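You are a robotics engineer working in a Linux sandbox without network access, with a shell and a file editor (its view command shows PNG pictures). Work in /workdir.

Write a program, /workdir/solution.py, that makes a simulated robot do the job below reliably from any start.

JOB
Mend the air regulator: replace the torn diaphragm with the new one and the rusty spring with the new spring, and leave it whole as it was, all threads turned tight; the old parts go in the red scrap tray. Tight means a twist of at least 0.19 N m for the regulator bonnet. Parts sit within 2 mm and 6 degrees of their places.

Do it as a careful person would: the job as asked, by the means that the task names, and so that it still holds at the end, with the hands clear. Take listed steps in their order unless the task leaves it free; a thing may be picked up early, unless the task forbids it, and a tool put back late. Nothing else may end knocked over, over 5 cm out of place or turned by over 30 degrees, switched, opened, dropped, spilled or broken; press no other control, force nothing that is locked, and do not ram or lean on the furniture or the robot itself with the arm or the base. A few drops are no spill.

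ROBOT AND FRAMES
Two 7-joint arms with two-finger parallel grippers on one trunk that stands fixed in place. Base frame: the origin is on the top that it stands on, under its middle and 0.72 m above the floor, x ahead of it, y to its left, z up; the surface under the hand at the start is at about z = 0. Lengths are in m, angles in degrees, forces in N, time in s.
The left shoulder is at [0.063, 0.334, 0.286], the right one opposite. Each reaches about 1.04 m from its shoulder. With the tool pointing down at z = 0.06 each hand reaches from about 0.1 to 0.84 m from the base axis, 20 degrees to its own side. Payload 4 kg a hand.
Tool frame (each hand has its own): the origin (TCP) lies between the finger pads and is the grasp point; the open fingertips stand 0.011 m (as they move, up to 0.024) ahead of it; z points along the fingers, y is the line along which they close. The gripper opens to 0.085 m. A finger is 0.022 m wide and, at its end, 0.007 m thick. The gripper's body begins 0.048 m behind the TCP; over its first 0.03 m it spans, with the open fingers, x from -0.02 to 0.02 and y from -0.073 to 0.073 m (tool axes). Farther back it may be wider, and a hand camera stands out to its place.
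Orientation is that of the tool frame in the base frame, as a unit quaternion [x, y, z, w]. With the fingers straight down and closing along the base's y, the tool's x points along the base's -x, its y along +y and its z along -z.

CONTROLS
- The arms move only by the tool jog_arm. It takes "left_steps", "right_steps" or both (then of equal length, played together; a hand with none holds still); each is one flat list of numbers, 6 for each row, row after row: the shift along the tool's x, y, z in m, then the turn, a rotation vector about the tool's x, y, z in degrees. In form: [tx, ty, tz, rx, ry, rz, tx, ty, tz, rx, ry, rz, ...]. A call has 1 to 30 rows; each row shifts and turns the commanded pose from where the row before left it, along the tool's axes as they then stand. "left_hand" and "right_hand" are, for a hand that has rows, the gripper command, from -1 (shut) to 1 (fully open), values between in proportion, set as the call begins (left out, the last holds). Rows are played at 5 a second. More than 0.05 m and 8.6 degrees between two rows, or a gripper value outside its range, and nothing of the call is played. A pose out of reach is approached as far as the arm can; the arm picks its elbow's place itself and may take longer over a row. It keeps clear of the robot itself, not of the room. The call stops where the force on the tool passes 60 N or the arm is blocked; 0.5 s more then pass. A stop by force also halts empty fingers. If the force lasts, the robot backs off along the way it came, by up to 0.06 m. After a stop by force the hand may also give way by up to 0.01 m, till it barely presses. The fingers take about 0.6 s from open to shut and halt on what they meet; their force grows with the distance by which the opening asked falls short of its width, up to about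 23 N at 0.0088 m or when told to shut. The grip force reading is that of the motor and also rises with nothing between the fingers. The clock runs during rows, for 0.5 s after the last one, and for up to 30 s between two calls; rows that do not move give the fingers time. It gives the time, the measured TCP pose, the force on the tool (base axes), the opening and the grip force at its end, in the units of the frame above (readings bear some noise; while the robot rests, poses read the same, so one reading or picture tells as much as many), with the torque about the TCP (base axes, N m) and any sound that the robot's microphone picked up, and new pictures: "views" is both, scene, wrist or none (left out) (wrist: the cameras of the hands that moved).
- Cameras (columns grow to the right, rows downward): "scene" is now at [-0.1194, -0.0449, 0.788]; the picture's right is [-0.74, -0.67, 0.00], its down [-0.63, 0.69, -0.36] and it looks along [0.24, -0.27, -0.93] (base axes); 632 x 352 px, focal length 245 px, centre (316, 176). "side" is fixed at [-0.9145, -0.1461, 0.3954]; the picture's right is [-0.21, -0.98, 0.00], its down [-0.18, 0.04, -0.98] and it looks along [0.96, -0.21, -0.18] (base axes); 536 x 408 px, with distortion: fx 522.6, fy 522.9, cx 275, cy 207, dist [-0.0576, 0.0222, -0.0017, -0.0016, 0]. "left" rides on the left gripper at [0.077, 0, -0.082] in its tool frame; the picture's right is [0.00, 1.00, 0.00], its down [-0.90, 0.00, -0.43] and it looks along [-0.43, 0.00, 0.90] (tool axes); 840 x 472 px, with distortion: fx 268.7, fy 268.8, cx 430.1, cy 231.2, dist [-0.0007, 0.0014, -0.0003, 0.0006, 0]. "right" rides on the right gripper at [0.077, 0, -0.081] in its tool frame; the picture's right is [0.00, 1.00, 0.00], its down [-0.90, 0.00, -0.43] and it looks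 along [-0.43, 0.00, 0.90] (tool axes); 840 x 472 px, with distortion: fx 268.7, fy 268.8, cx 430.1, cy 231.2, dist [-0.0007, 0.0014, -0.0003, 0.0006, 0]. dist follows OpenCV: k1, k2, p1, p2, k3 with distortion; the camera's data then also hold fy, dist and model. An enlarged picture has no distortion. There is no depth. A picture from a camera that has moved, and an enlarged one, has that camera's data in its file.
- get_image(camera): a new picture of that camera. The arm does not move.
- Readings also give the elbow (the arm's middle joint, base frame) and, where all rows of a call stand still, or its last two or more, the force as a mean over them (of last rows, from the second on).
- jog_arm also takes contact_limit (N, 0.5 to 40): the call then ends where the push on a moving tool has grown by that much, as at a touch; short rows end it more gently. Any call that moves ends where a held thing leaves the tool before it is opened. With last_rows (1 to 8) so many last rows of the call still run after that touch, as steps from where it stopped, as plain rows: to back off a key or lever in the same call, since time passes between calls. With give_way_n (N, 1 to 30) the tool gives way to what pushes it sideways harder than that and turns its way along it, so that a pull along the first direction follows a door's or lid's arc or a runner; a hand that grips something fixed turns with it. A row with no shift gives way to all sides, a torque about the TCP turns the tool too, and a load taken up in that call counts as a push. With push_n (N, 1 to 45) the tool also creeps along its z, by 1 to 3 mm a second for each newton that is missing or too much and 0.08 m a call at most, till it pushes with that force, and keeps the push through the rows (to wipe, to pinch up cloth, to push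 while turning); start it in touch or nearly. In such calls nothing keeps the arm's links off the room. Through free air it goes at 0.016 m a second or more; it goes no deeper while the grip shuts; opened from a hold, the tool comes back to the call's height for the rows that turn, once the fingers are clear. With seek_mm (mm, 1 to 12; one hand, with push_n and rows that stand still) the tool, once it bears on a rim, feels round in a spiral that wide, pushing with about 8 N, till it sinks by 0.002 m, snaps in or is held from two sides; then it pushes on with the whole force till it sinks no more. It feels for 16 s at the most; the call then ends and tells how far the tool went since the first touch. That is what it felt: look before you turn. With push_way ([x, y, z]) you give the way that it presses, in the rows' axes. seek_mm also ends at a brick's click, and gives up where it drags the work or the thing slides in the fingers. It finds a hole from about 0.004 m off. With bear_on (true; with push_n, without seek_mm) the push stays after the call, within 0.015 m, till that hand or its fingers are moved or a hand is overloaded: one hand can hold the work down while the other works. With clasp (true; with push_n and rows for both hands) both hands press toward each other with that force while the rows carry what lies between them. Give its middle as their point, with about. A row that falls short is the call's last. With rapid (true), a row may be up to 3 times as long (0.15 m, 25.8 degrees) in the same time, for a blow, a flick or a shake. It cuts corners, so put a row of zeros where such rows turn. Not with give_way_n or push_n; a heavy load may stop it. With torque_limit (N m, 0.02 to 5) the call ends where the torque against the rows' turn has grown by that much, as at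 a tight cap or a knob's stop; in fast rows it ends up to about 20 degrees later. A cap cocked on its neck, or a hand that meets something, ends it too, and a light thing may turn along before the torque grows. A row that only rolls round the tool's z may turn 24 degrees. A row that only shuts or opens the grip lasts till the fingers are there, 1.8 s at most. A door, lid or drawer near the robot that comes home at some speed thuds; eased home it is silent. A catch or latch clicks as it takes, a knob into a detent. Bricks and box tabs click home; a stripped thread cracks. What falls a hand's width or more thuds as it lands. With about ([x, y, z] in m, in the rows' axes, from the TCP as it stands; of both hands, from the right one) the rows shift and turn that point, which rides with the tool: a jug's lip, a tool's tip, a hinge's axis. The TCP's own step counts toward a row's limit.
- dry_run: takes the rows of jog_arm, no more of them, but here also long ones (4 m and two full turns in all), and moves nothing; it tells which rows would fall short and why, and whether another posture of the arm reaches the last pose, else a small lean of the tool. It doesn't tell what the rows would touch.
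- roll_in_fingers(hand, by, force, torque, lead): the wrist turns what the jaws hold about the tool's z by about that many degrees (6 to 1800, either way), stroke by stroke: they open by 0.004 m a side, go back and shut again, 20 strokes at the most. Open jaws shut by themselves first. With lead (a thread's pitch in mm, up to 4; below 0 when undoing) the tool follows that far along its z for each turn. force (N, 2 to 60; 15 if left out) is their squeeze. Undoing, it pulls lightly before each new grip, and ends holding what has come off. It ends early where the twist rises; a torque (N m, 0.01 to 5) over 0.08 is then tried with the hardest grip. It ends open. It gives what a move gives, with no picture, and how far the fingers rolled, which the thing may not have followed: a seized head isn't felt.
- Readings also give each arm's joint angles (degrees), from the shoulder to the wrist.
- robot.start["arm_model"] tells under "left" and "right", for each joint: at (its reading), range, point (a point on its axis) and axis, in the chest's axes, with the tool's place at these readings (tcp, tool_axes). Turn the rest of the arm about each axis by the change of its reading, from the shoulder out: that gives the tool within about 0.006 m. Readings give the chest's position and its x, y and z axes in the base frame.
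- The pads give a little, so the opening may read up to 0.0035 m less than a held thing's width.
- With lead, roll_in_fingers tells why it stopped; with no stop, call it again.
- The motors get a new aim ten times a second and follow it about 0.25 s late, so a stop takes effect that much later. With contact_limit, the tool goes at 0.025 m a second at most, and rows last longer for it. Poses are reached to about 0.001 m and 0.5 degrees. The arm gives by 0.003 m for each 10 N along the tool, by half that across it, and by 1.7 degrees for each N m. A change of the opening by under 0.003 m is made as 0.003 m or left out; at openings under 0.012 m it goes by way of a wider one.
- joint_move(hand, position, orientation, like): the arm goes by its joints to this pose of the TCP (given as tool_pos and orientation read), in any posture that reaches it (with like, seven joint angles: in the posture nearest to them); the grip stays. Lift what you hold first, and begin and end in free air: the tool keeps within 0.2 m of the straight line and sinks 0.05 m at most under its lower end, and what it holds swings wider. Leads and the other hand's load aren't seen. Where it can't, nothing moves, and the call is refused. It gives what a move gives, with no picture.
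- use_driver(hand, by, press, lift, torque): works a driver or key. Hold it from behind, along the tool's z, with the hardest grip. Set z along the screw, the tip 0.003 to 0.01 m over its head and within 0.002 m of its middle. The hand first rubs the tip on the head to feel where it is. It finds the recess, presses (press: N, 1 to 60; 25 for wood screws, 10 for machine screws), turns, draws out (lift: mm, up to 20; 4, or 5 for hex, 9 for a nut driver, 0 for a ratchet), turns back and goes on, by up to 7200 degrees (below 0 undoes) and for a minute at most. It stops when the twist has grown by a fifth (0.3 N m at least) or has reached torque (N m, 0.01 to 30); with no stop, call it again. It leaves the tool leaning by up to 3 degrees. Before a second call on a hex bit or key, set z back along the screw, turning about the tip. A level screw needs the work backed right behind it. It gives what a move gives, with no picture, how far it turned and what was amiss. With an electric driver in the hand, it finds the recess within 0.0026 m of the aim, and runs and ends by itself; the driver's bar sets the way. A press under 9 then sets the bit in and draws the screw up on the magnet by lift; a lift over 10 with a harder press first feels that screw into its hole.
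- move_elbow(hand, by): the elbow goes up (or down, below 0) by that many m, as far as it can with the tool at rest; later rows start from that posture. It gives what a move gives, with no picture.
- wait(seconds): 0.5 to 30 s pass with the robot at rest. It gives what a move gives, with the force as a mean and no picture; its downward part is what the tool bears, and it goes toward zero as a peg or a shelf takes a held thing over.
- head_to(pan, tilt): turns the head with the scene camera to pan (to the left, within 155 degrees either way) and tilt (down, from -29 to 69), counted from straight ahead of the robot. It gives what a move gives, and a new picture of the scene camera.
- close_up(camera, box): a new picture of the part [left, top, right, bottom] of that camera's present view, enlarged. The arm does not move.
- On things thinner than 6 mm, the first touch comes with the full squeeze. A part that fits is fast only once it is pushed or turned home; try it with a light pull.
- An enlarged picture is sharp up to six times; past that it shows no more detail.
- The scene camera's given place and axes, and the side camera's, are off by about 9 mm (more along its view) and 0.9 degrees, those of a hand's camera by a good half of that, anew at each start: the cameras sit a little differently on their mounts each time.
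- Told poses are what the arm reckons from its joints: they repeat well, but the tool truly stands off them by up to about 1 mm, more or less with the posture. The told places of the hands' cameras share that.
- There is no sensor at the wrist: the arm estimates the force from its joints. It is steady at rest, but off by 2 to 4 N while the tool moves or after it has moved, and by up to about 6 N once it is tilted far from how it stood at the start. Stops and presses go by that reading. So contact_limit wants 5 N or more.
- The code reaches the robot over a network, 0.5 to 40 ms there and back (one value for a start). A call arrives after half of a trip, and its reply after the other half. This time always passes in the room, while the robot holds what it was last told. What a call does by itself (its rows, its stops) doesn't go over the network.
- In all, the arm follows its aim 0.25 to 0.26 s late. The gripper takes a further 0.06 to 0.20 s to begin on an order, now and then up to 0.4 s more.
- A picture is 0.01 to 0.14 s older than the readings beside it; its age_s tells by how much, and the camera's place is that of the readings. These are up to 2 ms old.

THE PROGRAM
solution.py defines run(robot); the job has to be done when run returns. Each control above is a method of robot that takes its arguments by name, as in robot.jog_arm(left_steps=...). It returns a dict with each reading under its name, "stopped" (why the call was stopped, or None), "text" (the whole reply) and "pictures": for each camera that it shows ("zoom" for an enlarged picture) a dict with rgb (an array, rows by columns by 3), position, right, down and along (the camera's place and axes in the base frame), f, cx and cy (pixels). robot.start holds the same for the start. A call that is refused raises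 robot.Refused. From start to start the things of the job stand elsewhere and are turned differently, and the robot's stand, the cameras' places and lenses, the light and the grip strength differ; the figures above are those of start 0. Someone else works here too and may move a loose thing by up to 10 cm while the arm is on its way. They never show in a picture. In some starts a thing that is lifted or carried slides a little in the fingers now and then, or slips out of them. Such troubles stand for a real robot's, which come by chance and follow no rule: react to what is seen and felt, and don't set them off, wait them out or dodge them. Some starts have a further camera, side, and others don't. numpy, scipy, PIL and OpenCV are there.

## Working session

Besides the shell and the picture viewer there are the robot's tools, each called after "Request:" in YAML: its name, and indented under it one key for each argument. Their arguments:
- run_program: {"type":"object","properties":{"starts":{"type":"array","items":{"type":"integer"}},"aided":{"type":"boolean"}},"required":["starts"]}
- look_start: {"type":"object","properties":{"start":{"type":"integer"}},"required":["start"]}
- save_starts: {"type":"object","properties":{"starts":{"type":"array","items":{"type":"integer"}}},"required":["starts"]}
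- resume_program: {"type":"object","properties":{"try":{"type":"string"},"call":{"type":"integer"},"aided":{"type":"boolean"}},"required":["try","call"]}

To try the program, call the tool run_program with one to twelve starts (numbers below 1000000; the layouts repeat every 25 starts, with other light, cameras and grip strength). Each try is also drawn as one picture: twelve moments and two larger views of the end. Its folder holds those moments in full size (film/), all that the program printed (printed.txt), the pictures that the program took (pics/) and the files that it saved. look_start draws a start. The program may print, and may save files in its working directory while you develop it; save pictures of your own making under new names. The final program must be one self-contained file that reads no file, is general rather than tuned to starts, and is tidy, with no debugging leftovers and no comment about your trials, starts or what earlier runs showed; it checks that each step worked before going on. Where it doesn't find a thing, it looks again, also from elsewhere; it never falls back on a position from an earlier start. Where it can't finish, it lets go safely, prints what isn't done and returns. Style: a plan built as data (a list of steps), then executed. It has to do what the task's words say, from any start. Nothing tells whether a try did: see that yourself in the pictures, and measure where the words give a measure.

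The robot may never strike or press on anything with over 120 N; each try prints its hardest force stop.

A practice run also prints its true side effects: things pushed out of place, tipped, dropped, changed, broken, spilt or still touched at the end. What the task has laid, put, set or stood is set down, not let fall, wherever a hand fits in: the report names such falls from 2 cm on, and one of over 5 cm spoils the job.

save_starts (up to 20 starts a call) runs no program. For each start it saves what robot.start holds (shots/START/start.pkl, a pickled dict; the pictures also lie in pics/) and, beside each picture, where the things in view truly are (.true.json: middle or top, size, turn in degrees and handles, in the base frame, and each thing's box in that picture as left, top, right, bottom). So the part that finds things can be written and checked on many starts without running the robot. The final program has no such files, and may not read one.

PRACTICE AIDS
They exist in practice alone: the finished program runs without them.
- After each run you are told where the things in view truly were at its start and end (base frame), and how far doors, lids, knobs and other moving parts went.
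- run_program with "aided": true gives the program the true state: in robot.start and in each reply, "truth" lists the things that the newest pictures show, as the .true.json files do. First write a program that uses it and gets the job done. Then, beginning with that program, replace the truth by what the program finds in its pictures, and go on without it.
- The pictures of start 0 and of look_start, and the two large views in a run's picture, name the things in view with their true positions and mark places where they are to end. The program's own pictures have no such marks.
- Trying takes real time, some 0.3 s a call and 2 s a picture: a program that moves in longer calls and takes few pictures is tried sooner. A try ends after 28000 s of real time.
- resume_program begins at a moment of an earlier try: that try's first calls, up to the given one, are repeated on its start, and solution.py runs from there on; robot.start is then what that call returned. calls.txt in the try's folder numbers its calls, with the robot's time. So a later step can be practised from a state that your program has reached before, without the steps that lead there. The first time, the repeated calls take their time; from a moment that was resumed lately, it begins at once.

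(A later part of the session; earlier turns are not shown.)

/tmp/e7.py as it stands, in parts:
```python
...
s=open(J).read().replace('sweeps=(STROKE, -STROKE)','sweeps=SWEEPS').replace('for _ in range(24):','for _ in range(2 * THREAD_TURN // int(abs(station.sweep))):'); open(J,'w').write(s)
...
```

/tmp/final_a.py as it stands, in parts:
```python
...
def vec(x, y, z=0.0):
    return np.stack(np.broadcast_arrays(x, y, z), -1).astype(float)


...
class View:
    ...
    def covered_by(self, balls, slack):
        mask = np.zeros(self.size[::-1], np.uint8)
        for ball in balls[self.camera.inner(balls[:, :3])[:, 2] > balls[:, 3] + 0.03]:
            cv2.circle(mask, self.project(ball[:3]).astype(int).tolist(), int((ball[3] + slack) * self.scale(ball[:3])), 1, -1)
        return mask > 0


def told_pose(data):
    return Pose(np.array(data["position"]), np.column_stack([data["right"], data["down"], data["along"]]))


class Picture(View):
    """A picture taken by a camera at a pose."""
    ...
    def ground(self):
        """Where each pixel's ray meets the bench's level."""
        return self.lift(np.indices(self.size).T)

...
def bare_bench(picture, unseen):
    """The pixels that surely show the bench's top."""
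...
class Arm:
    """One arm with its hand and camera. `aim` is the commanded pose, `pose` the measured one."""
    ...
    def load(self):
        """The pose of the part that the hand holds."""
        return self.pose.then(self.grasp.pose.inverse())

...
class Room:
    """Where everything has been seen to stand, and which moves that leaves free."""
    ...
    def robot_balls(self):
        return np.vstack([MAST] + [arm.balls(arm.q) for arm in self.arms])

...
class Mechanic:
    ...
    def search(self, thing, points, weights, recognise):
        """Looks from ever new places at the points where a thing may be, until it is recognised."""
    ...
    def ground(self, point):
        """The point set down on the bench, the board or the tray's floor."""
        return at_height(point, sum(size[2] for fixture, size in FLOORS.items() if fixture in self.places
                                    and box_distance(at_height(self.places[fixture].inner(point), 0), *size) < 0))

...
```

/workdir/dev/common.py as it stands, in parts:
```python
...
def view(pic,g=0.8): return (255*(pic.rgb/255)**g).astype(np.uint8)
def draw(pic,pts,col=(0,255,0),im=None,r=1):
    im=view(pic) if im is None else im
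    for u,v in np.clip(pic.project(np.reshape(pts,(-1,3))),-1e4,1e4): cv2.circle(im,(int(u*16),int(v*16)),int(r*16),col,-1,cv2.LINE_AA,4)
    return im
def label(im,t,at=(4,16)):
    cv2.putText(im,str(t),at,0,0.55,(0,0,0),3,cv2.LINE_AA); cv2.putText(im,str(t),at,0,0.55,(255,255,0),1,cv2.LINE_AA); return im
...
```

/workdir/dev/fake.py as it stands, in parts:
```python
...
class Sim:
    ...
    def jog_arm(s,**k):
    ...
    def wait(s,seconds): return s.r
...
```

View /tmp/m.png

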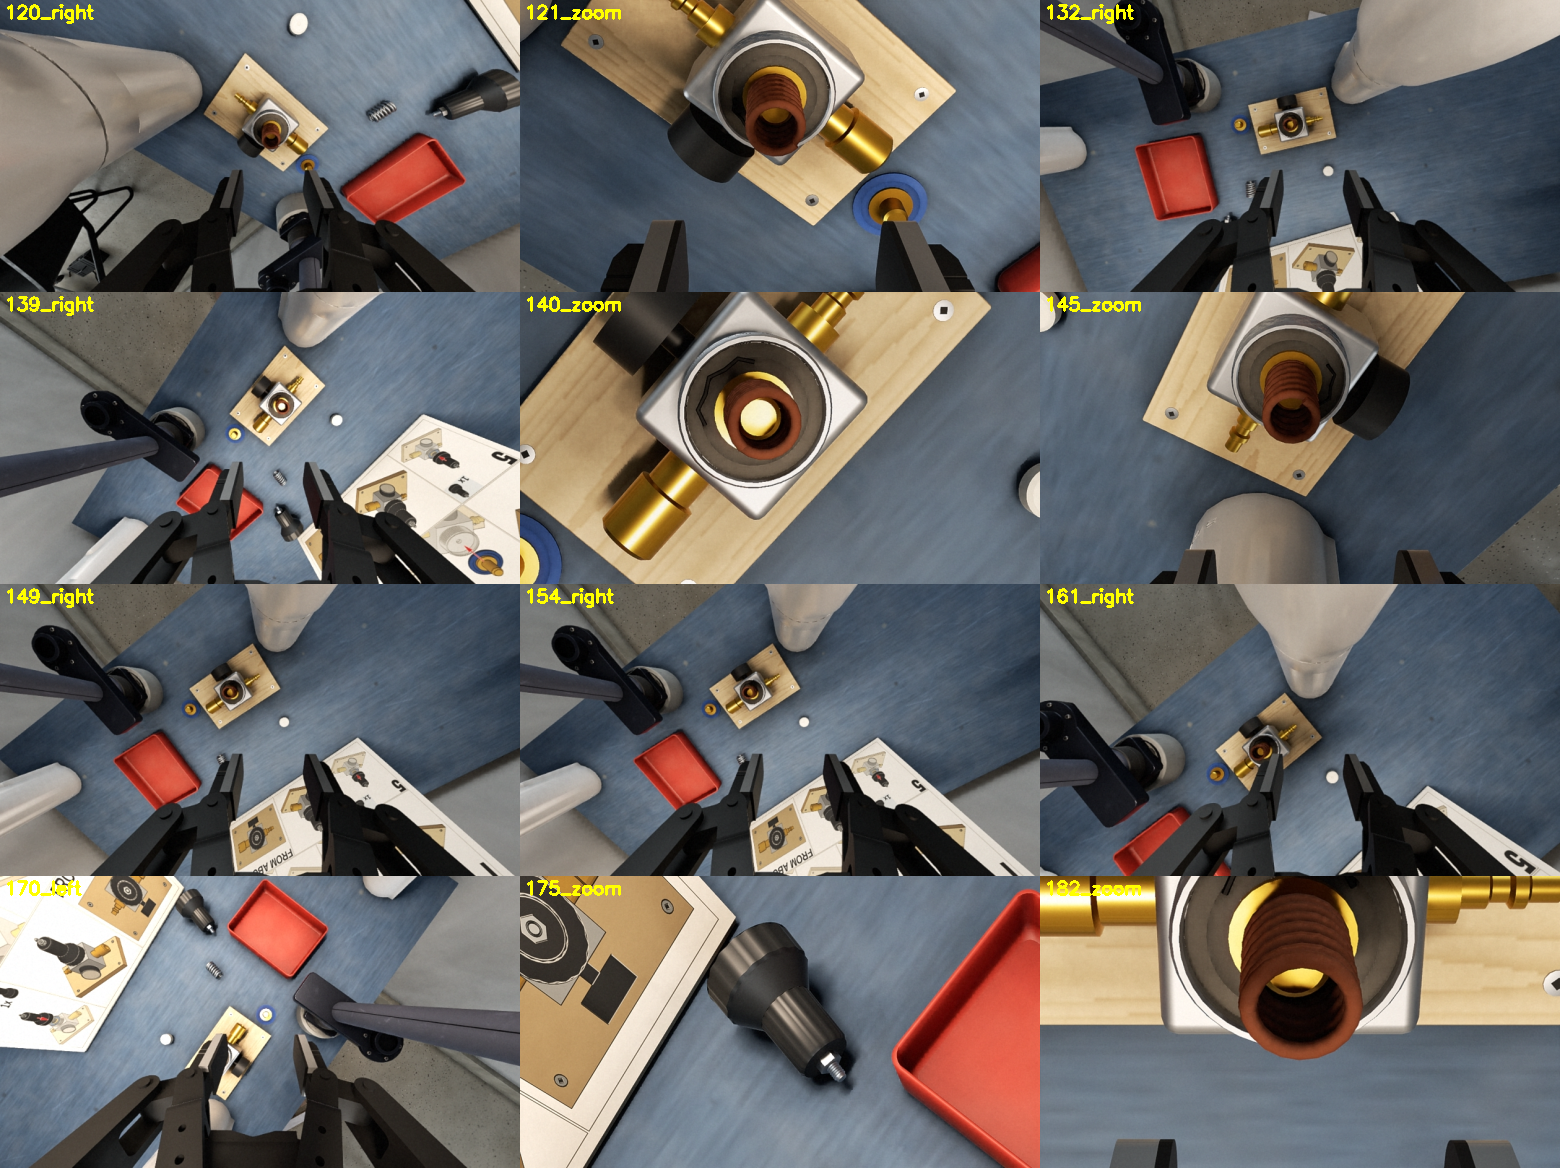

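```bash
cd /workdir && ls runs/042_start2003/pics | grep png | sed -n 60,130p | tr '\n' ' '; echo; sed -n 160,400p runs/042_start2003/calls.txt | awk '{printf "%s:%s:%s ", $1,$2,substr($4,1,5)}'
```

```text
203_zoom.png 209_zoom.png 211_right.png 212_zoom.png 213_zoom.png 217_zoom.png 225_zoom.png 228_zoom.png 229_right.png 238_zoom.png 242_zoom.png 249_zoom.png 252_zoom.png 253_right.png 262_zoom.png 267_zoom.png 274_zoom.png 279_zoom.png 280_zoom.png 289_zoom.png 290_zoom.png 295_zoom.png 300_left.png 301_zoom.png 306_right.png 307_zoom.png 312_zoom.png 313_zoom.png 321_zoom.png 325_zoom.png 334_zoom.png 339_zoom.png 346_zoom.png 351_zoom.png 352_zoom.png 353_zoom.png 362_zoom.png 363_zoom.png 369_zoom.png 376_zoom.png 379_zoom.png 380_zoom.png 381_zoom.png 389_zoom.png 390_zoom.png 394_zoom.png 395_zoom.png 403_zoom.png 407_zoom.png 416_right.png 417_right.png 420_right.png 421_zoom.png 422_zoom.png 423_zoom.png 425_right.png 426_zoom.png 427_zoom.png 428_zoom.png 429_zoom.png 434_left.png 435_zoom.png 436_zoom.png 441_right.png 442_zoom.png 443_zoom.png 444_zoom.png 445_zoom.png 447_right.png 448_zoom.png 449_zoom.png 
160:375.3:close 161:376.5:jog_a 162:378.6:jog_a 163:379.8:jog_a 164:380.9:jog_a 165:384.9:joint 166:387.7:joint 167:387.7:get_i 168:387.9:close 169:389.7:jog_a 170:392.1:joint 171:397.0:joint 172:398.1:wait 173:398.1:close 174:401.6:joint 175:401.6:get_i 176:401.8:close 177:402.1:close 178:408.8:jog_a 179:410.9:joint 180:411.9:wait 181:412.0:close 182:414.0:jog_a 183:416.3:jog_a 184:417.4:jog_a 185:419.2:jog_a 186:421.3:jog_a 187:422.3:wait 188:422.4:close 189:428.5:joint 190:429.5:wait 191:429.6:close 192:432.4:get_i 193:433.2:jog_a 194:435.3:jog_a 195:436.1:jog_a 196:438.0:jog_a 197:438.9:jog_a 198:440.4:jog_a 199:441.5:wait 200:441.5:close 201:444.0:jog_a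 202:446.7:joint 203:447.7:wait 204:447.8:close 205:448.7:jog_a 206:450.9:jog_a 207:451.8:jog_a 208:453.5:jog_a 209:455.7:jog_a 210:456.7:wait 211:456.7:close 212:460.3:joint 213:461.3:wait 214:461.3:close 215:461.8:get_i 216:462.6:jog_a 217:464.7:jog_a 218:465.4:jog_a 219:467.0:jog_a 220:467.9:jog_a 221:469.5:jog_a 222:470.5:wait 223:470.5:close 224:471.7:jog_a 225:473.2:joint 226:474.9:joint 227:475.9:wait 228:475.9:close 229:476.9:jog_a 230:479.1:jog_a 231:480.2:jog_a 232:482.1:jog_a 233:484.3:jog_a 234:485.3:wait 235:485.3:close 236:487.1:joint 237:489.1:joint 238:490.1:wait 239:490.1:close 240:490.6:close 241:491.6:jog_a 242:493.5:jog_a 243:494.3:jog_a 244:496.8:jog_a 245:503.4:jog_a 246:504.3:jog_a 247:505.8:jog_a 248:506.9:wait 249:506.9:close 250:507.1:close 251:508.5:jog_a 252:510.6:joint 253:511.6:joint 254:512.6:wait 255:512.7:close 256:522.7:joint 257:524.7:joint 258:527.5:joint 259:527.5:get_i 260:527.7:close 261:551.9:joint 262:555.2:joint 263:558.5:joint 264:558.5:get_i 265:558.7:close 266:584.6:jog_a 267:593.0:joint 268:594.0:wait 269:594.0:close 270:616.4:close 271:619.0:jog_a 272:621.3:jog_a 273:622.5:jog_a 274:624.2:jog_a 275:626.3:jog_a 276:627.4:wait 277:627.4:close 278:634.6:joint 279:639.1:joint 280:640.1:wait 281:640.1:close 282:643.8:jog_a 283:645.6:jog_a 284:646.3:jog_a 285:650.6:jog_a 286:651.8:jog_a 287:653.3:jog_a 288:654.3:wait 289:654.4:close 290:656.7:jog_a 291:661.9:joint 292:666.4:joint 293:667.4:wait 294:667.5:close 295:669.7:jog_a 296:672.0:jog_a 297:673.1:jog_a 298:675.1:jog_a 299:677.2:jog_a 300:678.2:wait 301:678.3:close 302:683.7:joint 303:685.8:joint 304:686.9:wait 305:686.9:close 306:690.2:close 307:690.5:close 308:691.5:jog_a 309:693.0:jog_a 310:693.8:jog_a 311:696.8:jog_a 312:714.5:jog_a 313:715.8:jog_a 314:717.4:jog_a 315:718.4:wait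 316:718.4:close 317:720.0:close 318:721.7:jog_a 319:722.8:joint 320:724.5:joint 321:725.5:wait 322:725.5:close 323:726.5:jog_a 324:728.7:jog_a 325:729.8:jog_a 326:731.5:jog_a 327:733.7:jog_a 328:734.7:wait 329:734.7:close 330:736.6:joint 331:737.7:wait 332:737.7:close 333:738.2:close 334:738.5:close 335:740.4:jog_a 336:742.4:jog_a 337:743.1:jog_a 338:746.9:jog_a 339:747.9:jog_a 340:749.4:jog_a 341:750.4:wait 342:750.5:close 343:750.8:close 344:755.0:jog_a 345:758.0:joint 346:759.0:wait 347:759.0:close 348:762.5:close 349:763.7:jog_a 350:766.6:jog_a 351:767.7:jog_a 352:769.5:jog_a 353:772.4:jog_a 354:773.4:wait 355:773.5:close 356:779.1:joint 357:782.3:joint 358:783.4:wait 359:783.4:close 360:784.8:jog_a 361:788.1:jog_a 362:788.8:jog_a 363:793.4:jog_a 364:794.3:jog_a 365:796.4:jog_a 366:797.5:wait 367:801.3:joint 368:801.3:get_i 369:801.9:get_i 370:807.0:joint 371:807.1:get_i 372:807.2:close 373:810.5:close 374:813.7:close 375:819.3:joint 376:819.3:get_i 377:819.5:close 378:823.0:close 379:826.4:close 380:829.7:close 381:837.0:joint 382:838.4:joint 383:842.9:joint 384:848.8:joint 385:848.8:get_i 386:849.0:close 387:852.1:close 388:861.0:joint 389:866.4:joint 390:870.3:joint 391:870.3:get_i 392:870.5:close 393:874.0:close 394:877.5:close 395:881.1:close 396:896.6:joint 397:896.6:get_i 398:896.8:close 399:900.4:close 400:903.9:close 
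```

```bash
cd /workdir && python - <<'EOF'
import cv2,numpy as np,json
d='runs/042_start2003/pics/'
names=['394_zoom','395_zoom','403_zoom','407_zoom','416_right','417_right','420_right','425_right','434_left']
ims=[]
for n in names:
    j=json.load(open(d+n+'.json')); print(n,np.round(j['position'],3),np.round(j['along'],2))
    i=cv2.resize(cv2.imread(d+n+'.png'),(520,292),interpolation=cv2.INTER_AREA); cv2.putText(i,n,(4,18),0,.6,(0,255,255),2); ims.append(i)
cv2.imwrite('/tmp/m.png',np.vstack([np.hstack(ims[k:k+3]) for k in range(0,9,3)]))
EOF
```

```text
394_zoom [0.325 0.003 0.213] [ 0.11 -0.21 -0.97]
395_zoom [0.325 0.003 0.213] [ 0.11 -0.21 -0.97]
403_zoom [0.325 0.003 0.213] [ 0.12 -0.21 -0.97]
407_zoom [0.024 0.184 0.149] [-0.92  0.   -0.4 ]
416_right [-0.004  0.176  0.384] [-0.01 -0.2  -0.98]
417_right [-0.004  0.176  0.384] [-0.01 -0.2  -0.98]
420_right [-0.082  0.204  0.304] [ 0.13 -0.11 -0.99]
425_right [-0.111  0.219  0.299] [-0.02  0.01 -1.  ]
434_left [-0.145  0.252  0.387] [ 0.4   0.07 -0.91]
```

View /tmp/m.png

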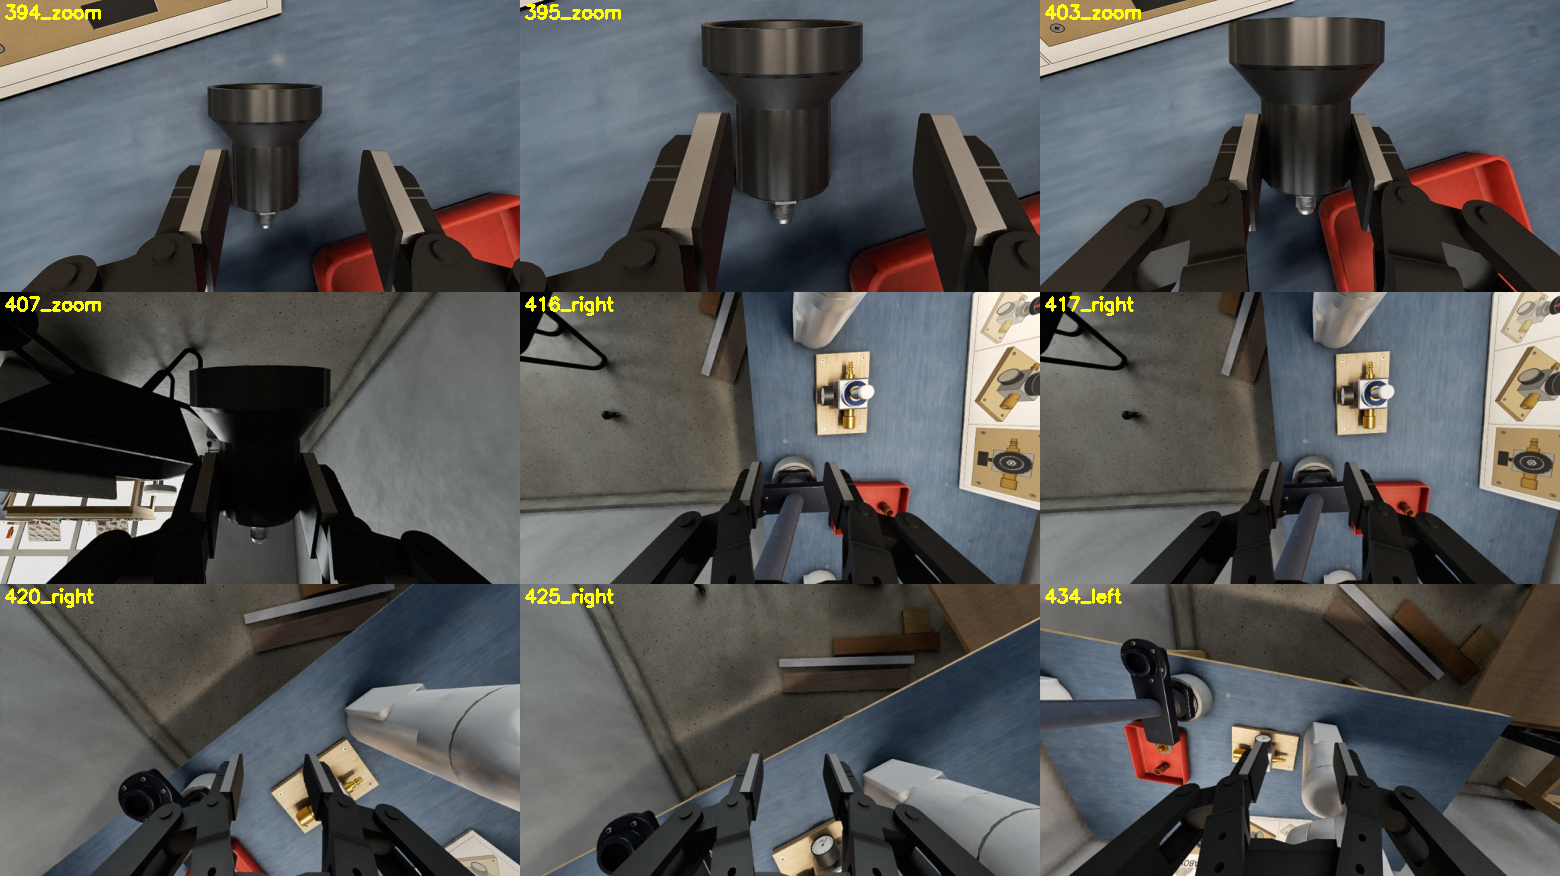

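```bash
cd /workdir && cat > solution.py <<'EOF'
import numpy as np
def show(r):
    print(r['time_s'], r['right_tool_pos'], r['right_orientation'], 'w', r['right_width'], 'F', r['right_wrist_force'], [(t.get('centre'), t.get('tilt'), t.get('foot_top_z')) for t in r.get('truth', []) if 'bonnet' in t['name']], [l for l in r['text'].split('\n') if 'sound' in l or 'thud' in l])
def run(robot):
    show(robot.start)
    show(robot.get_image(camera='right')); show(robot.get_image(camera='scene'))
    w = robot.start['right_width'] + 0.01
    show(robot.jog_arm(right_steps=[0]*6, right_hand=2*w/0.085-1, views='both'))
    for i in range(2): robot.wait(seconds=0.5); show(robot.get_image(camera='right'))
EOF
```

```text
(no output)
```

Request:
resume_program:
  try: "042_start2003"
  call: 363
  aided: true

```text
start 2003: the program crashed; ended at 793 s after 1 calls; force stops 0; side effects: rg bonnet is still touched; picture: runs/043_start2003/film.png
truly, at the start (base frame, m): new diaphragm middle [0.094, 0.07, 0.009], turned 48.0 degrees; new spring middle [0.207, 0.083, 0.017], turned -87.0 degrees; regulator bonnet middle [0.12, 0.185, 0.094], turned -90.0 degrees; scrap top [0.177, -0.088, 0.004], turned -93.0 degrees; regulator leaflet middle [0.482, 0.165, 0.133], turned -85.0 degrees; red scrap tray middle [0.177, -0.088, 0.015], turned -93.0 degrees
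truly, at the end (base frame, m): new diaphragm middle [0.12, 0.185, 0.072], turned 19.0 degrees; new spring middle [0.12, 0.185, 0.084], turned 94.0 degrees; spring button middle [0.12, 0.185, 0.103], turned 55.0 degrees; regulator bonnet middle [-0.092, 0.185, 0.041], turned 109.0 degrees; torn diaphragm middle [0.157, -0.086, 0.013], turned -60.0 degrees; rusty spring middle [0.218, -0.089, 0.021], turned -81.0 degrees; scrap top [0.177, -0.088, 0.004], turned -93.0 degrees; red scrap tray middle [0.177, -0.088, 0.015], turned -93.0 degrees; regulator leaflet middle [0.482, 0.165, 0.133], turned -85.0 degrees
793.4 [-0.0862, 0.1845, 0.0622] [0.936, -0.002, -0.352, 0.003] w 0.0344 F [0.7, -0.8, -1.1] [([-0.092, 0.184, 0.041], 28, [-0.01, 0.091])] []
Traceback (most recent call last):
  File "solution.py", line 6, in run
    show(robot.get_image(camera='right')); show(robot.get_image(camera='scene'))
    ~~~~^^^^^^^^^^^^^^^^^^^^^^^^^^^^^^^^^
  File "solution.py", line 3, in show
    print(r['time_s'], r['right_tool_pos'], r['right_orientation'], 'w', r['right_width'], 'F', r['right_wrist_force'], [(t.get('centre'), t.get('tilt'), t.get('foot_top_z')) for t in r.get('truth', []) if 'bonnet' in t['name']], [l for l in r['text'].split('\n') if 'sound' in l or 'thud' in l])
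          ~^^^^^^^^^^
KeyError: 'time_s'
```

```bash
cd /workdir && cat > solution.py <<'EOF'
import numpy as np
def show(r):
    print(r.get('time_s'), r.get('right_tool_pos'), 'w', r.get('right_width'), [(t.get('centre'), t.get('tilt'), t.get('foot_top_z')) for t in r.get('truth', []) if 'bonnet' in t['name']], [l[:80] for l in r['text'].split('\n') if 'sound' in l or 'thud' in l])
def run(robot):
    show(robot.start)
    show(robot.get_image(camera='right')); show(robot.get_image(camera='scene'))
    w = robot.start['right_width'] + 0.01
    show(robot.jog_arm(right_steps=[0]*6, right_hand=2*w/0.085-1, views='both'))
    for i in range(2): show(robot.wait(seconds=0.5)); show(robot.get_image(camera='right'))
EOF
```

```text
(no output)
```

Request:
resume_program:
  try: "042_start2003"
  call: 363
  aided: true

```text
start 2003: the program ran to its end; ended at 797 s after 7 calls; force stops 0; side effects: rg bonnet on the floor; picture: runs/044_start2003/film.png
truly, at the start (base frame, m): new diaphragm middle [0.094, 0.07, 0.009], turned 48.0 degrees; new spring middle [0.207, 0.083, 0.017], turned -87.0 degrees; regulator bonnet middle [0.12, 0.185, 0.094], turned -90.0 degrees; scrap top [0.177, -0.088, 0.004], turned -93.0 degrees; regulator leaflet middle [0.482, 0.165, 0.133], turned -85.0 degrees; red scrap tray middle [0.177, -0.088, 0.015], turned -93.0 degrees
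truly, at the end (base frame, m): new diaphragm middle [0.12, 0.185, 0.072], turned 19.0 degrees; new spring middle [0.12, 0.185, 0.084], turned 94.0 degrees; spring button middle [0.12, 0.185, 0.103], turned 55.0 degrees; regulator bonnet middle [-0.687, -0.134, -0.698], turned 98.0 degrees; torn diaphragm middle [0.157, -0.086, 0.013], turned -60.0 degrees; rusty spring middle [0.218, -0.089, 0.021], turned -81.0 degrees; scrap top [0.177, -0.088, 0.004], turned -93.0 degrees; red scrap tray middle [0.177, -0.088, 0.015], turned -93.0 degrees; regulator leaflet middle [0.482, 0.165, 0.133], turned -85.0 degrees
793.4 [-0.0862, 0.1845, 0.0622] w 0.0344 [([-0.092, 0.184, 0.041], 28, [-0.01, 0.091])] []
None None w None [([-0.092, 0.184, 0.041], 28, [-0.01, 0.091])] []
None None w None [([-0.092, 0.185, 0.041], 28, [-0.01, 0.091])] []
794.4 [-0.0862, 0.1846, 0.0621] w 0.0448 [([-0.252, 0.17, -0.669], 33, [-0.717, -0.621])] ['heard: thud']
795.4 [-0.0862, 0.1845, 0.062] w 0.0448 [([-0.732, -0.085, -0.693], 102, [-0.741, -0.645])] ['heard: thud, thud']
None None w None [([-0.731, -0.088, -0.696], 107, [-0.746, -0.647])] []
796.5 [-0.0862, 0.1845, 0.062] w 0.0448 [([-0.688, -0.132, -0.698], 105, [-0.747, -0.649])] []
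None None w None [([-0.687, -0.133, -0.698], 105, [-0.747, -0.649])] []
```

```bash
cd /workdir && cp /tmp/final_a.py solution.py && export OMP_NUM_THREADS=1 OPENBLAS_NUM_THREADS=1 && cat dev/t_map.py | head -30; python - <<'EOF'
exec(open('/workdir/dev/common.py').read())
d='runs/042_start2003/pics/'
def pic(n):
    j=json.load(open(d+n+'.json')); j['rgb']=cv2.imread(d+n+'.png')[:,:,::-1].copy(); return Picture(j,told_pose(j))
p=pic('007_scene'); print(p.camera.pos)
mask=bare_bench(p,np.zeros(p.size[::-1],bool)); bare=p.ground[mask]; h=ConvexHull(bare[:,:2]); print(h.points[h.vertices].round(3).tolist())
im=p.rgb.astype(np.uint8).copy(); im[mask]=im[mask]//2+np.array([0,100,0],np.uint8)
hull=vec(*h.points[h.vertices].T); line=np.linspace(hull,np.roll(hull,1,0),40).reshape(-1,3)
draw(p,line,(255,0,0),im,.6); draw(p,vec(-.092,.185),(255,255,0),im,2)
q=pic('416_right'); i2=draw(q,line,(255,0,0)); draw(q,vec(-.092,.185),(255,255,0),i2,3)
cv2.imwrite('/tmp/m.png',np.vstack([cv2.resize(im,(1264,704),interpolation=cv2.INTER_NEAREST),cv2.resize(i2,(1264,710))])[:,:,::-1])
EOF
```

```text
exec(open('/workdir/dev/common.py').read())
from multiprocessing import Pool
import textwrap
class Fake:
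    def __init__(s,n): s.start=pickle.load(open(f'shots/{n}/start.pkl','rb'))
LT={}
for f in glob.glob('runs/0[23]*/printed.txt'):
    m=re.search(r'END regulator leaflet (\[.*?\]) z\S+ \S+ yaw(\S+)',open(f).read())
    if m: LT[int(f.split('start')[1].split('/')[0])%25]=(np.array(eval(m[1])),float(m[2]))
src=open('src/40_survey.py').read(); body=src[src.index("def fit_outline"):src.index("def find_tray")]
NMS=body.replace("    fits = [evolve","    ranked = guesses[np.argsort(-score(guesses, 5))[:400]]\n    alike = cdist(ranked * [1, 1, 0.001], ranked * [1, 1, 0.001]) < 0.03\n    fits = [evolve").replace("guesses[np.argsort(-score(guesses, 5))[:8]]]","ranked[~np.tril(alike, -1).any(1)][:10]]")
F=dict(t=(find_tray,TRAY),b=(find_board,REGULATOR),l=(find_leaflet,LEAFLET))
VARS={'old tbl':(body,'tbl'),'nms tbl':(NMS,'tbl'),'nms tlb':(NMS,'tlb')}
def one(a):
    n,kind=a; r=Fake(n); room=Room([Arm(r,h) for h in ('left','right')]); d=r.start['pictures']['scene'] if kind=='s' else survey_data(n)['head']; pic=Picture(d,told_pose(d)); T=truth_of(n%25)
    un0=pic.covered_by(room.robot_balls(),.003); b=bare_bench(pic,un0); un0|=~pic.area_of(pic.ground[b]); out={}
    for name,(code,order) in VARS.items():
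        exec(code,globals()); un=un0.copy(); res={}
        for k in order:
            f,fix=F[k]; p=f(pic,un); pos,yaw=T['scrap'] if k=='t' else T['regulator bonnet'] if k=='b' else LT[n%25]
            res[k]=(norm((p.pos-pos)[:2])*1000,abs(wrap(2*(heading(p)-yaw)))/2) if p else (-1,-1)
            if p: un|=pic.area_of(p.outer(np.vstack([fix.outline(.01),at_height(fix.outline(.01),0)])))
            if p and k=='b': un|=np.any([pic.area_of(p.outer(vec(0,y)+np.vstack([rectangle(*s[:2],z,.02) for z in (.012,s[2])]))) for y,s in REGULATOR_BOXES],0)
        out[name]=res
    return a,out
if __name__=='__main__':
    N=[(int(x),'s') for x in os.listdir('shots')]+[(n,'h') for n in range(25)]
    with Pool(2) as P: R=P.map(one,sorted(N),1)
    pickle.dump(R,open('/tmp/map.pkl','wb'))
    for v in VARS:
[-0.0994  0.0001  0.7881]
[[0.612, -0.36], [0.617, 0.487], [0.617, 0.714], [0.601, 0.771], [0.576, 0.771], [-0.023, 0.783], [-0.061, 0.775], [-0.073, 0.771], [-0.221, 0.405], [-0.228, 0.387], [-0.299, 0.062], [-0.299, -0.089], [-0.078, -0.399], [-0.055, -0.404], [0.204, -0.409], [0.582, -0.412], [0.607, -0.407]]
```

View /tmp/m.png

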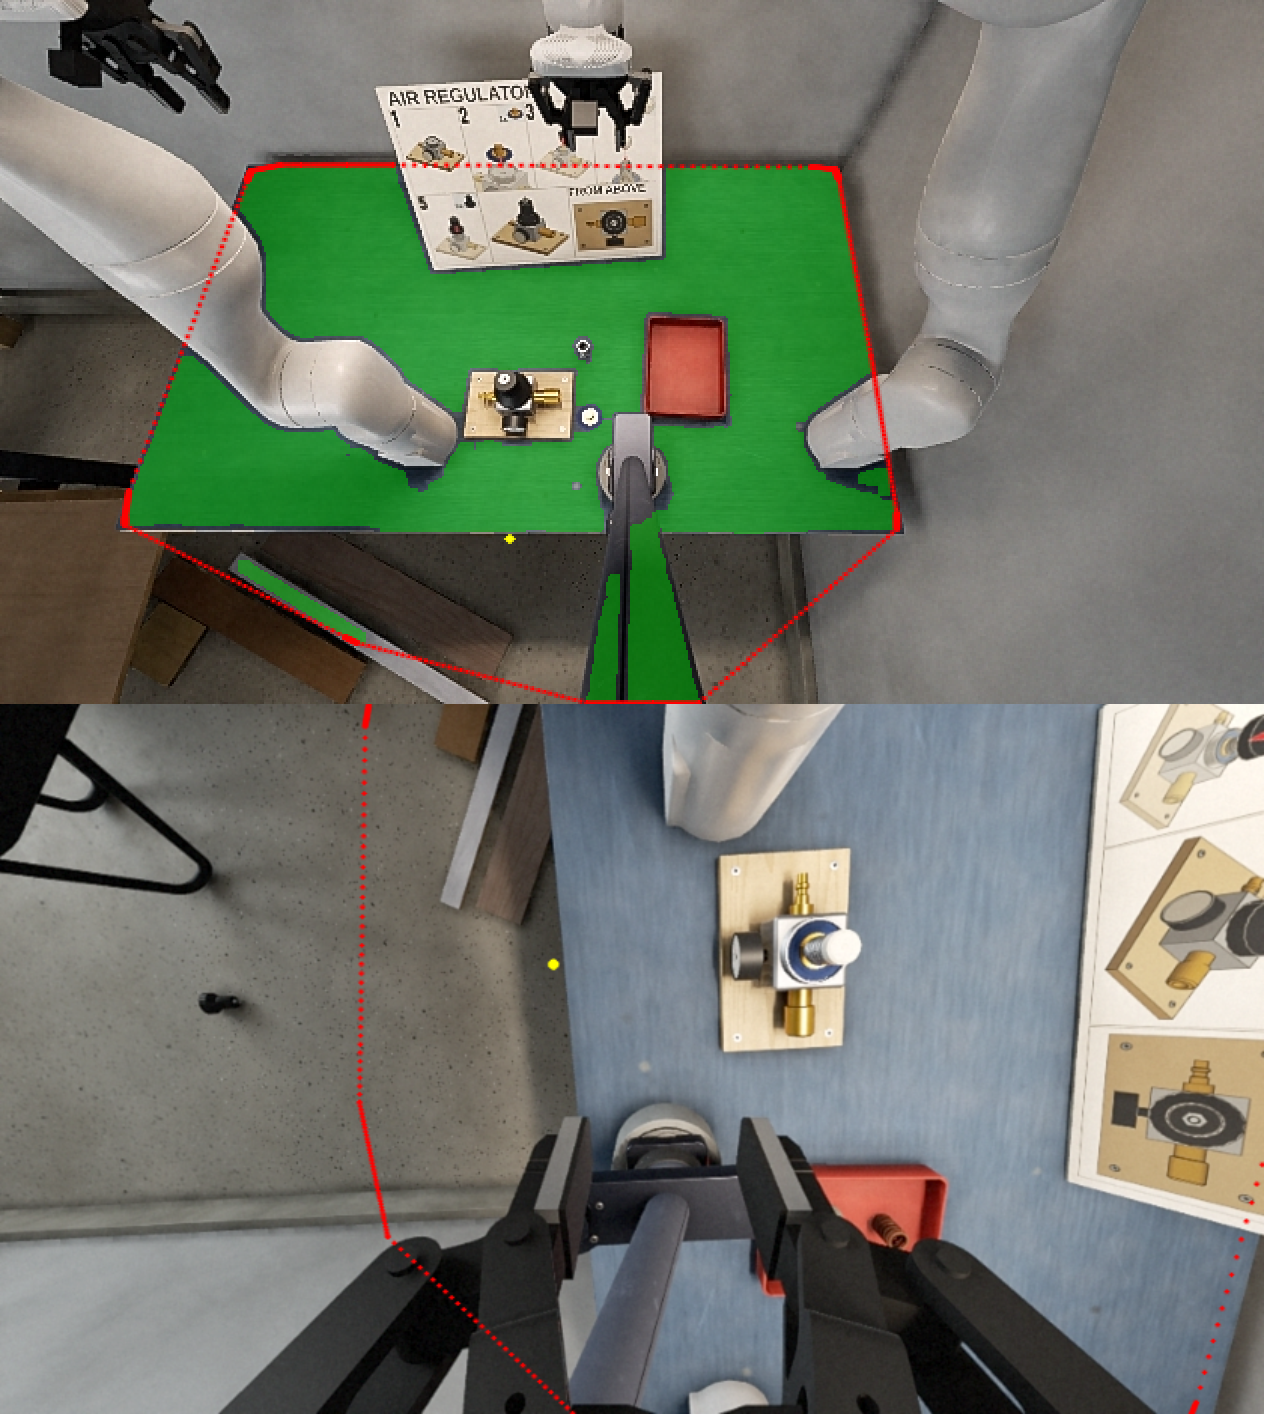

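```bash
cd /workdir && export OMP_NUM_THREADS=1 OPENBLAS_NUM_THREADS=1 && python - <<'EOF'
import pickle,glob,numpy as np,collections,re
by=collections.defaultdict(dict)
for f in sorted(glob.glob('runs/0[34]*/glances.pkl')):
    n=int(f.split('start')[1].split('/')[0]); g=None
    with open(f,'rb') as h:
        for _ in range(2):
            try: g=pickle.load(h)
            except EOFError: break
    if g is not None and g.get('bench') is not None:
        b=g['bench']; by[n%25][n]=(b[:,0].min(),b[:,0].max(),b[:,1].min(),b[:,1].max())
for l in sorted(by): print(l,' | '.join(f"{n}: "+' '.join(f'{v:.2f}' for v in e) for n,e in sorted(by[l].items())))
# last glide of each lowering: did it feel a touch?
c=collections.Counter()
for f in sorted(glob.glob('runs/03[4-9]*/printed.txt')+glob.glob('runs/04[01]*/printed.txt')):
    L=open(f).read().split('\n'); part=None; step=0
    for i,l in enumerate(L):
        m=re.match(r'  M\d+ (.*) HELD',l)
        if m: part=m[1]
        if "'contact_limit': 5}" in l:
            z=float(L[i+1].split()[1]) if L[i+1].startswith('  left') else None
            p=[float(v) for v in re.search(r'p=\[(.*?)\]',l)[1].split()]
            c[(part,'low' if p[2]<.075 and not(part!='regulator bonnet' and p[2]>.05) else 'seat','STOP' in l)]+=1
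            if 'STOP' not in l and p[2]<.05: print(f[5:20],part,z,l[l.index('tilt'):][:90])
for k in sorted(c,key=str): print(k,c[k])
EOF
```

```text
0 50: -0.28 0.81 -0.66 0.54
1 1: -0.26 0.28 -0.69 0.51 | 51: -0.33 0.29 -0.67 0.53
2 2: -0.25 0.83 -0.69 0.55 | 52: -0.35 0.82 -0.69 0.54
3 3: -0.08 0.62 -0.41 0.79 | 53: -0.08 0.61 -0.41 0.77
4 4: -0.34 0.28 -0.69 0.51 | 29: -0.24 0.28 -0.67 0.49 | 54: -0.26 0.29 -0.69 0.53
5 5: -0.30 0.77 -0.76 0.55 | 30: -0.29 0.76 -0.69 0.55 | 55: -0.34 0.75 -0.71 0.54
6 6: -0.34 0.75 -0.67 0.55 | 31: -0.24 0.83 -0.71 0.54 | 56: -0.28 0.86 -0.66 0.56
7 7: -0.32 0.34 -0.45 0.77 | 32: -0.26 0.34 -0.45 0.78 | 57: -0.30 0.33 -0.43 0.76
8 8: -0.29 0.29 -0.69 0.52 | 58: -0.31 0.28 -0.69 0.53
9 9: -0.30 0.29 -0.79 0.42 | 34: -0.29 0.28 -0.80 0.40 | 59: -0.28 0.29 -0.81 0.41
10 10: -0.30 0.86 -0.75 0.55 | 60: -0.28 0.86 -0.72 0.56
11 11: -0.27 0.34 -0.81 0.43 | 36: -0.26 0.34 -0.79 0.43 | 61: -0.34 0.33 -0.78 0.41
12 12: -0.32 0.23 -0.72 0.46 | 62: -0.34 0.23 -0.73 0.47
13 13: -0.30 0.87 -0.68 0.56 | 38: -0.29 0.83 -0.63 0.54 | 63: -0.32 0.87 -0.74 0.55
15 40: -0.31 0.79 -0.72 0.55
16 16: -0.27 0.34 -0.44 0.77 | 41: -0.32 0.33 -0.43 0.76 | 66: -0.26 0.33 -0.44 0.75
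17 17: -0.25 0.74 -0.65 0.64 | 42: -0.25 0.79 -0.63 0.64 | 67: -0.30 0.77 -0.59 0.60 | 92: -0.35 0.76 -0.63 0.63
18 43: -0.30 0.29 -0.79 0.42
19 44: -0.24 0.29 -0.67 0.51
20 20: -0.33 0.28 -0.68 0.52
21 46: -0.27 0.23 -0.73 0.46 | 71: -0.32 0.23 -0.74 0.47
22 22: -0.31 0.33 -0.64 0.56 | 47: -0.24 0.33 -0.62 0.57
23 48: -0.30 0.80 -0.66 0.55
24 24: -0.25 0.84 -0.71 0.54 | 49: -0.26 0.85 -0.67 0.54
034_start13/pri rusty spring None tilt=10.3 F=[1.2, -1.7, 2.4] T=[0.51, 0.13, 0.0] w=0.02 g=26.9
034_start13/pri torn diaphragm None tilt=19.6 F=[2.7, -1.3, 5.1] T=[0.36, 0.42, -0.21] w=0.014 g=26.4
034_start24/pri torn diaphragm None tilt=30.1 F=[0.1, 1.1, 7.9] T=[0.12, 0.14, 0.04] w=0.014 g=30.8
035_start48/pri spring button -0.0002 tilt=9.7 F=[-0.2, 1.6, 5.2] T=[-0.15, 0.0, 0.04] w=0.022 g=25.4
035_start48/pri rusty spring 0.0003 tilt=30.4 F=[0.3, 0.8, 5.0] T=[-0.09, 0.06, -0.13] w=0.02 g=25.5
035_start50/pri rusty spring 0.0006 tilt=29.8 F=[-0.9, 0.4, 4.7] T=[0.13, -0.12, 0.03] w=0.0201 g=28.7
035_start55/pri torn diaphragm 0.0003 tilt=30.2 F=[-0.3, 1.0, 6.4] T=[0.09, 0.22, 0.08] w=0.0137 g=32.7
035_start60/pri rusty spring -0.0006 tilt=30.5 F=[-2.4, 1.1, 4.2] T=[-0.06, -0.24, 0.16] w=0.02 g=26.8
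040_start52/pri rusty spring 0.0003 tilt=31.0 F=[0.9, -1.6, 4.8] T=[0.35, 0.32, -0.04] w=0.0215 g=42.2
040_start57/pri rusty spring 0.0001 tilt=20.9 F=[-0.4, -0.6, 5.0] T=[-0.09, -0.08, 0.13] w=0.0211 g=25.4
040_start57/pri torn diaphragm 0.0001 tilt=30.0 F=[-1.4, -1.9, 5.6] T=[-0.22, -0.33, -0.01] w=0.0139 g=25.8
041_start52/pri torn diaphragm 0.0006 tilt=30.8 F=[0.2, -1.3, 4.8] T=[0.45, 0.44, -0.07] w=0.0139 g=42.2
('new diaphragm', 'seat', True) 35
('new spring', 'low', True) 4
('new spring', 'seat', False) 1
('new spring', 'seat', True) 32
('regulator bonnet', 'low', True) 33
('regulator bonnet', 'seat', True) 34
('rusty spring', 'low', False) 6
('rusty spring', 'low', True) 26
('rusty spring', 'seat', True) 1
('spring button', 'low', False) 1
('spring button', 'low', True) 37
('spring button', 'seat', True) 32
('torn diaphragm', 'low', False) 5
('torn diaphragm', 'low', True) 28
```

Request:
save_starts:
  starts: [2000,2001,2002,2003,2004,2005,2006,2007,2008,2009,2010,2011]

```text
shots/2000: start.pkl, pics/000_scene.true.json, pics/000_right.true.json, pics/000_left.true.json, pics/000_side.true.json
shots/2001: start.pkl, pics/000_scene.true.json, pics/000_right.true.json, pics/000_left.true.json, pics/000_side.true.json
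shots/2002: start.pkl, pics/000_scene.true.json, pics/000_right.true.json, pics/000_left.true.json, pics/000_side.true.json
shots/2003: start.pkl, pics/000_scene.true.json, pics/000_right.true.json, pics/000_left.true.json, pics/000_side.true.json
shots/2004: start.pkl, pics/000_scene.true.json, pics/000_right.true.json, pics/000_left.true.json, pics/000_side.true.json
shots/2005: start.pkl, pics/000_scene.true.json, pics/000_right.true.json, pics/000_left.true.json, pics/000_side.true.json
shots/2006: start.pkl, pics/000_scene.true.json, pics/000_right.true.json, pics/000_left.true.json, pics/000_side.true.json
shots/2007: start.pkl, pics/000_scene.true.json, pics/000_right.true.json, pics/000_left.true.json, pics/000_side.true.json
shots/2008: start.pkl, pics/000_scene.true.json, pics/000_right.true.json, pics/000_left.true.json, pics/000_side.true.json
shots/2009: start.pkl, pics/000_scene.true.json, pics/000_right.true.json, pics/000_left.true.json, pics/000_side.true.json
shots/2010: start.pkl, pics/000_scene.true.json, pics/000_right.true.json, pics/000_left.true.json, pics/000_side.true.json
shots/2011: start.pkl, pics/000_scene.true.json, pics/000_right.true.json, pics/000_left.true.json, pics/000_side.true.json
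```

```bash
cd /workdir && export OMP_NUM_THREADS=1 OPENBLAS_NUM_THREADS=1 && cat > dev/t_bench.py <<'EOF'
exec(open('/workdir/dev/common.py').read())
class Fake:
    def __init__(s,n): s.start=pickle.load(open(f'shots/{n}/start.pkl','rb'))
def heads():
    out={}
    for d in sorted(glob.glob('runs/*_start*')):
        n=int(d.split('start')[1]); fs=[f for f in sorted(glob.glob(d+'/pics/00[1-9]_scene.json')) if abs(json.load(open(f))['along'][1])<.03]
        if fs and os.path.exists(f'shots/{n}') and int(d[5:8])>=20 and int(d[5:8]) not in (43,44): out[n]=fs[0]
    return out
def head_pic(n,f):
    j=json.load(open(f)); j['rgb']=cv2.imread(f[:-4]+'png')[:,:,::-1].copy(); p=Picture(j,told_pose(j)); r=Fake(n); room=Room([Arm(r,h) for h in ('left','right')])
    return p,p.covered_by(room.robot_balls(),.003)
def overlay(p,un,mask,t):
    im=view(p); im[mask]=im[mask]//2+np.array([0,100,0],np.uint8); im[un]=im[un]//2+np.array([60,0,60],np.uint8)
    h=ConvexHull(p.ground[mask][:,:2]); hull=vec(*h.points[h.vertices].T); draw(p,np.linspace(hull,np.roll(hull,1,0),40).reshape(-1,3),(255,0,0),im,1); return label(im,t)
if __name__=='__main__':
    H=heads(); print(len(H),sorted(H)); ims=[]
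    for n in eval(sys.argv[1]):
        if n in H: p,un=head_pic(n,H[n]); ims.append(overlay(p,un,bare_bench(p,un),n))
    show(ims,4,.62)
EOF
python dev/t_bench.py "list(range(2000,2012))+list(range(12,25))+[3,28,39]"
```

```text
32 [0, 1, 2, 3, 4, 5, 6, 7, 8, 9, 10, 11, 12, 13, 16, 17, 20, 22, 24, 43, 2000, 2001, 2002, 2003, 2004, 2005, 2006, 2007, 2008, 2009, 2010, 2011]
```

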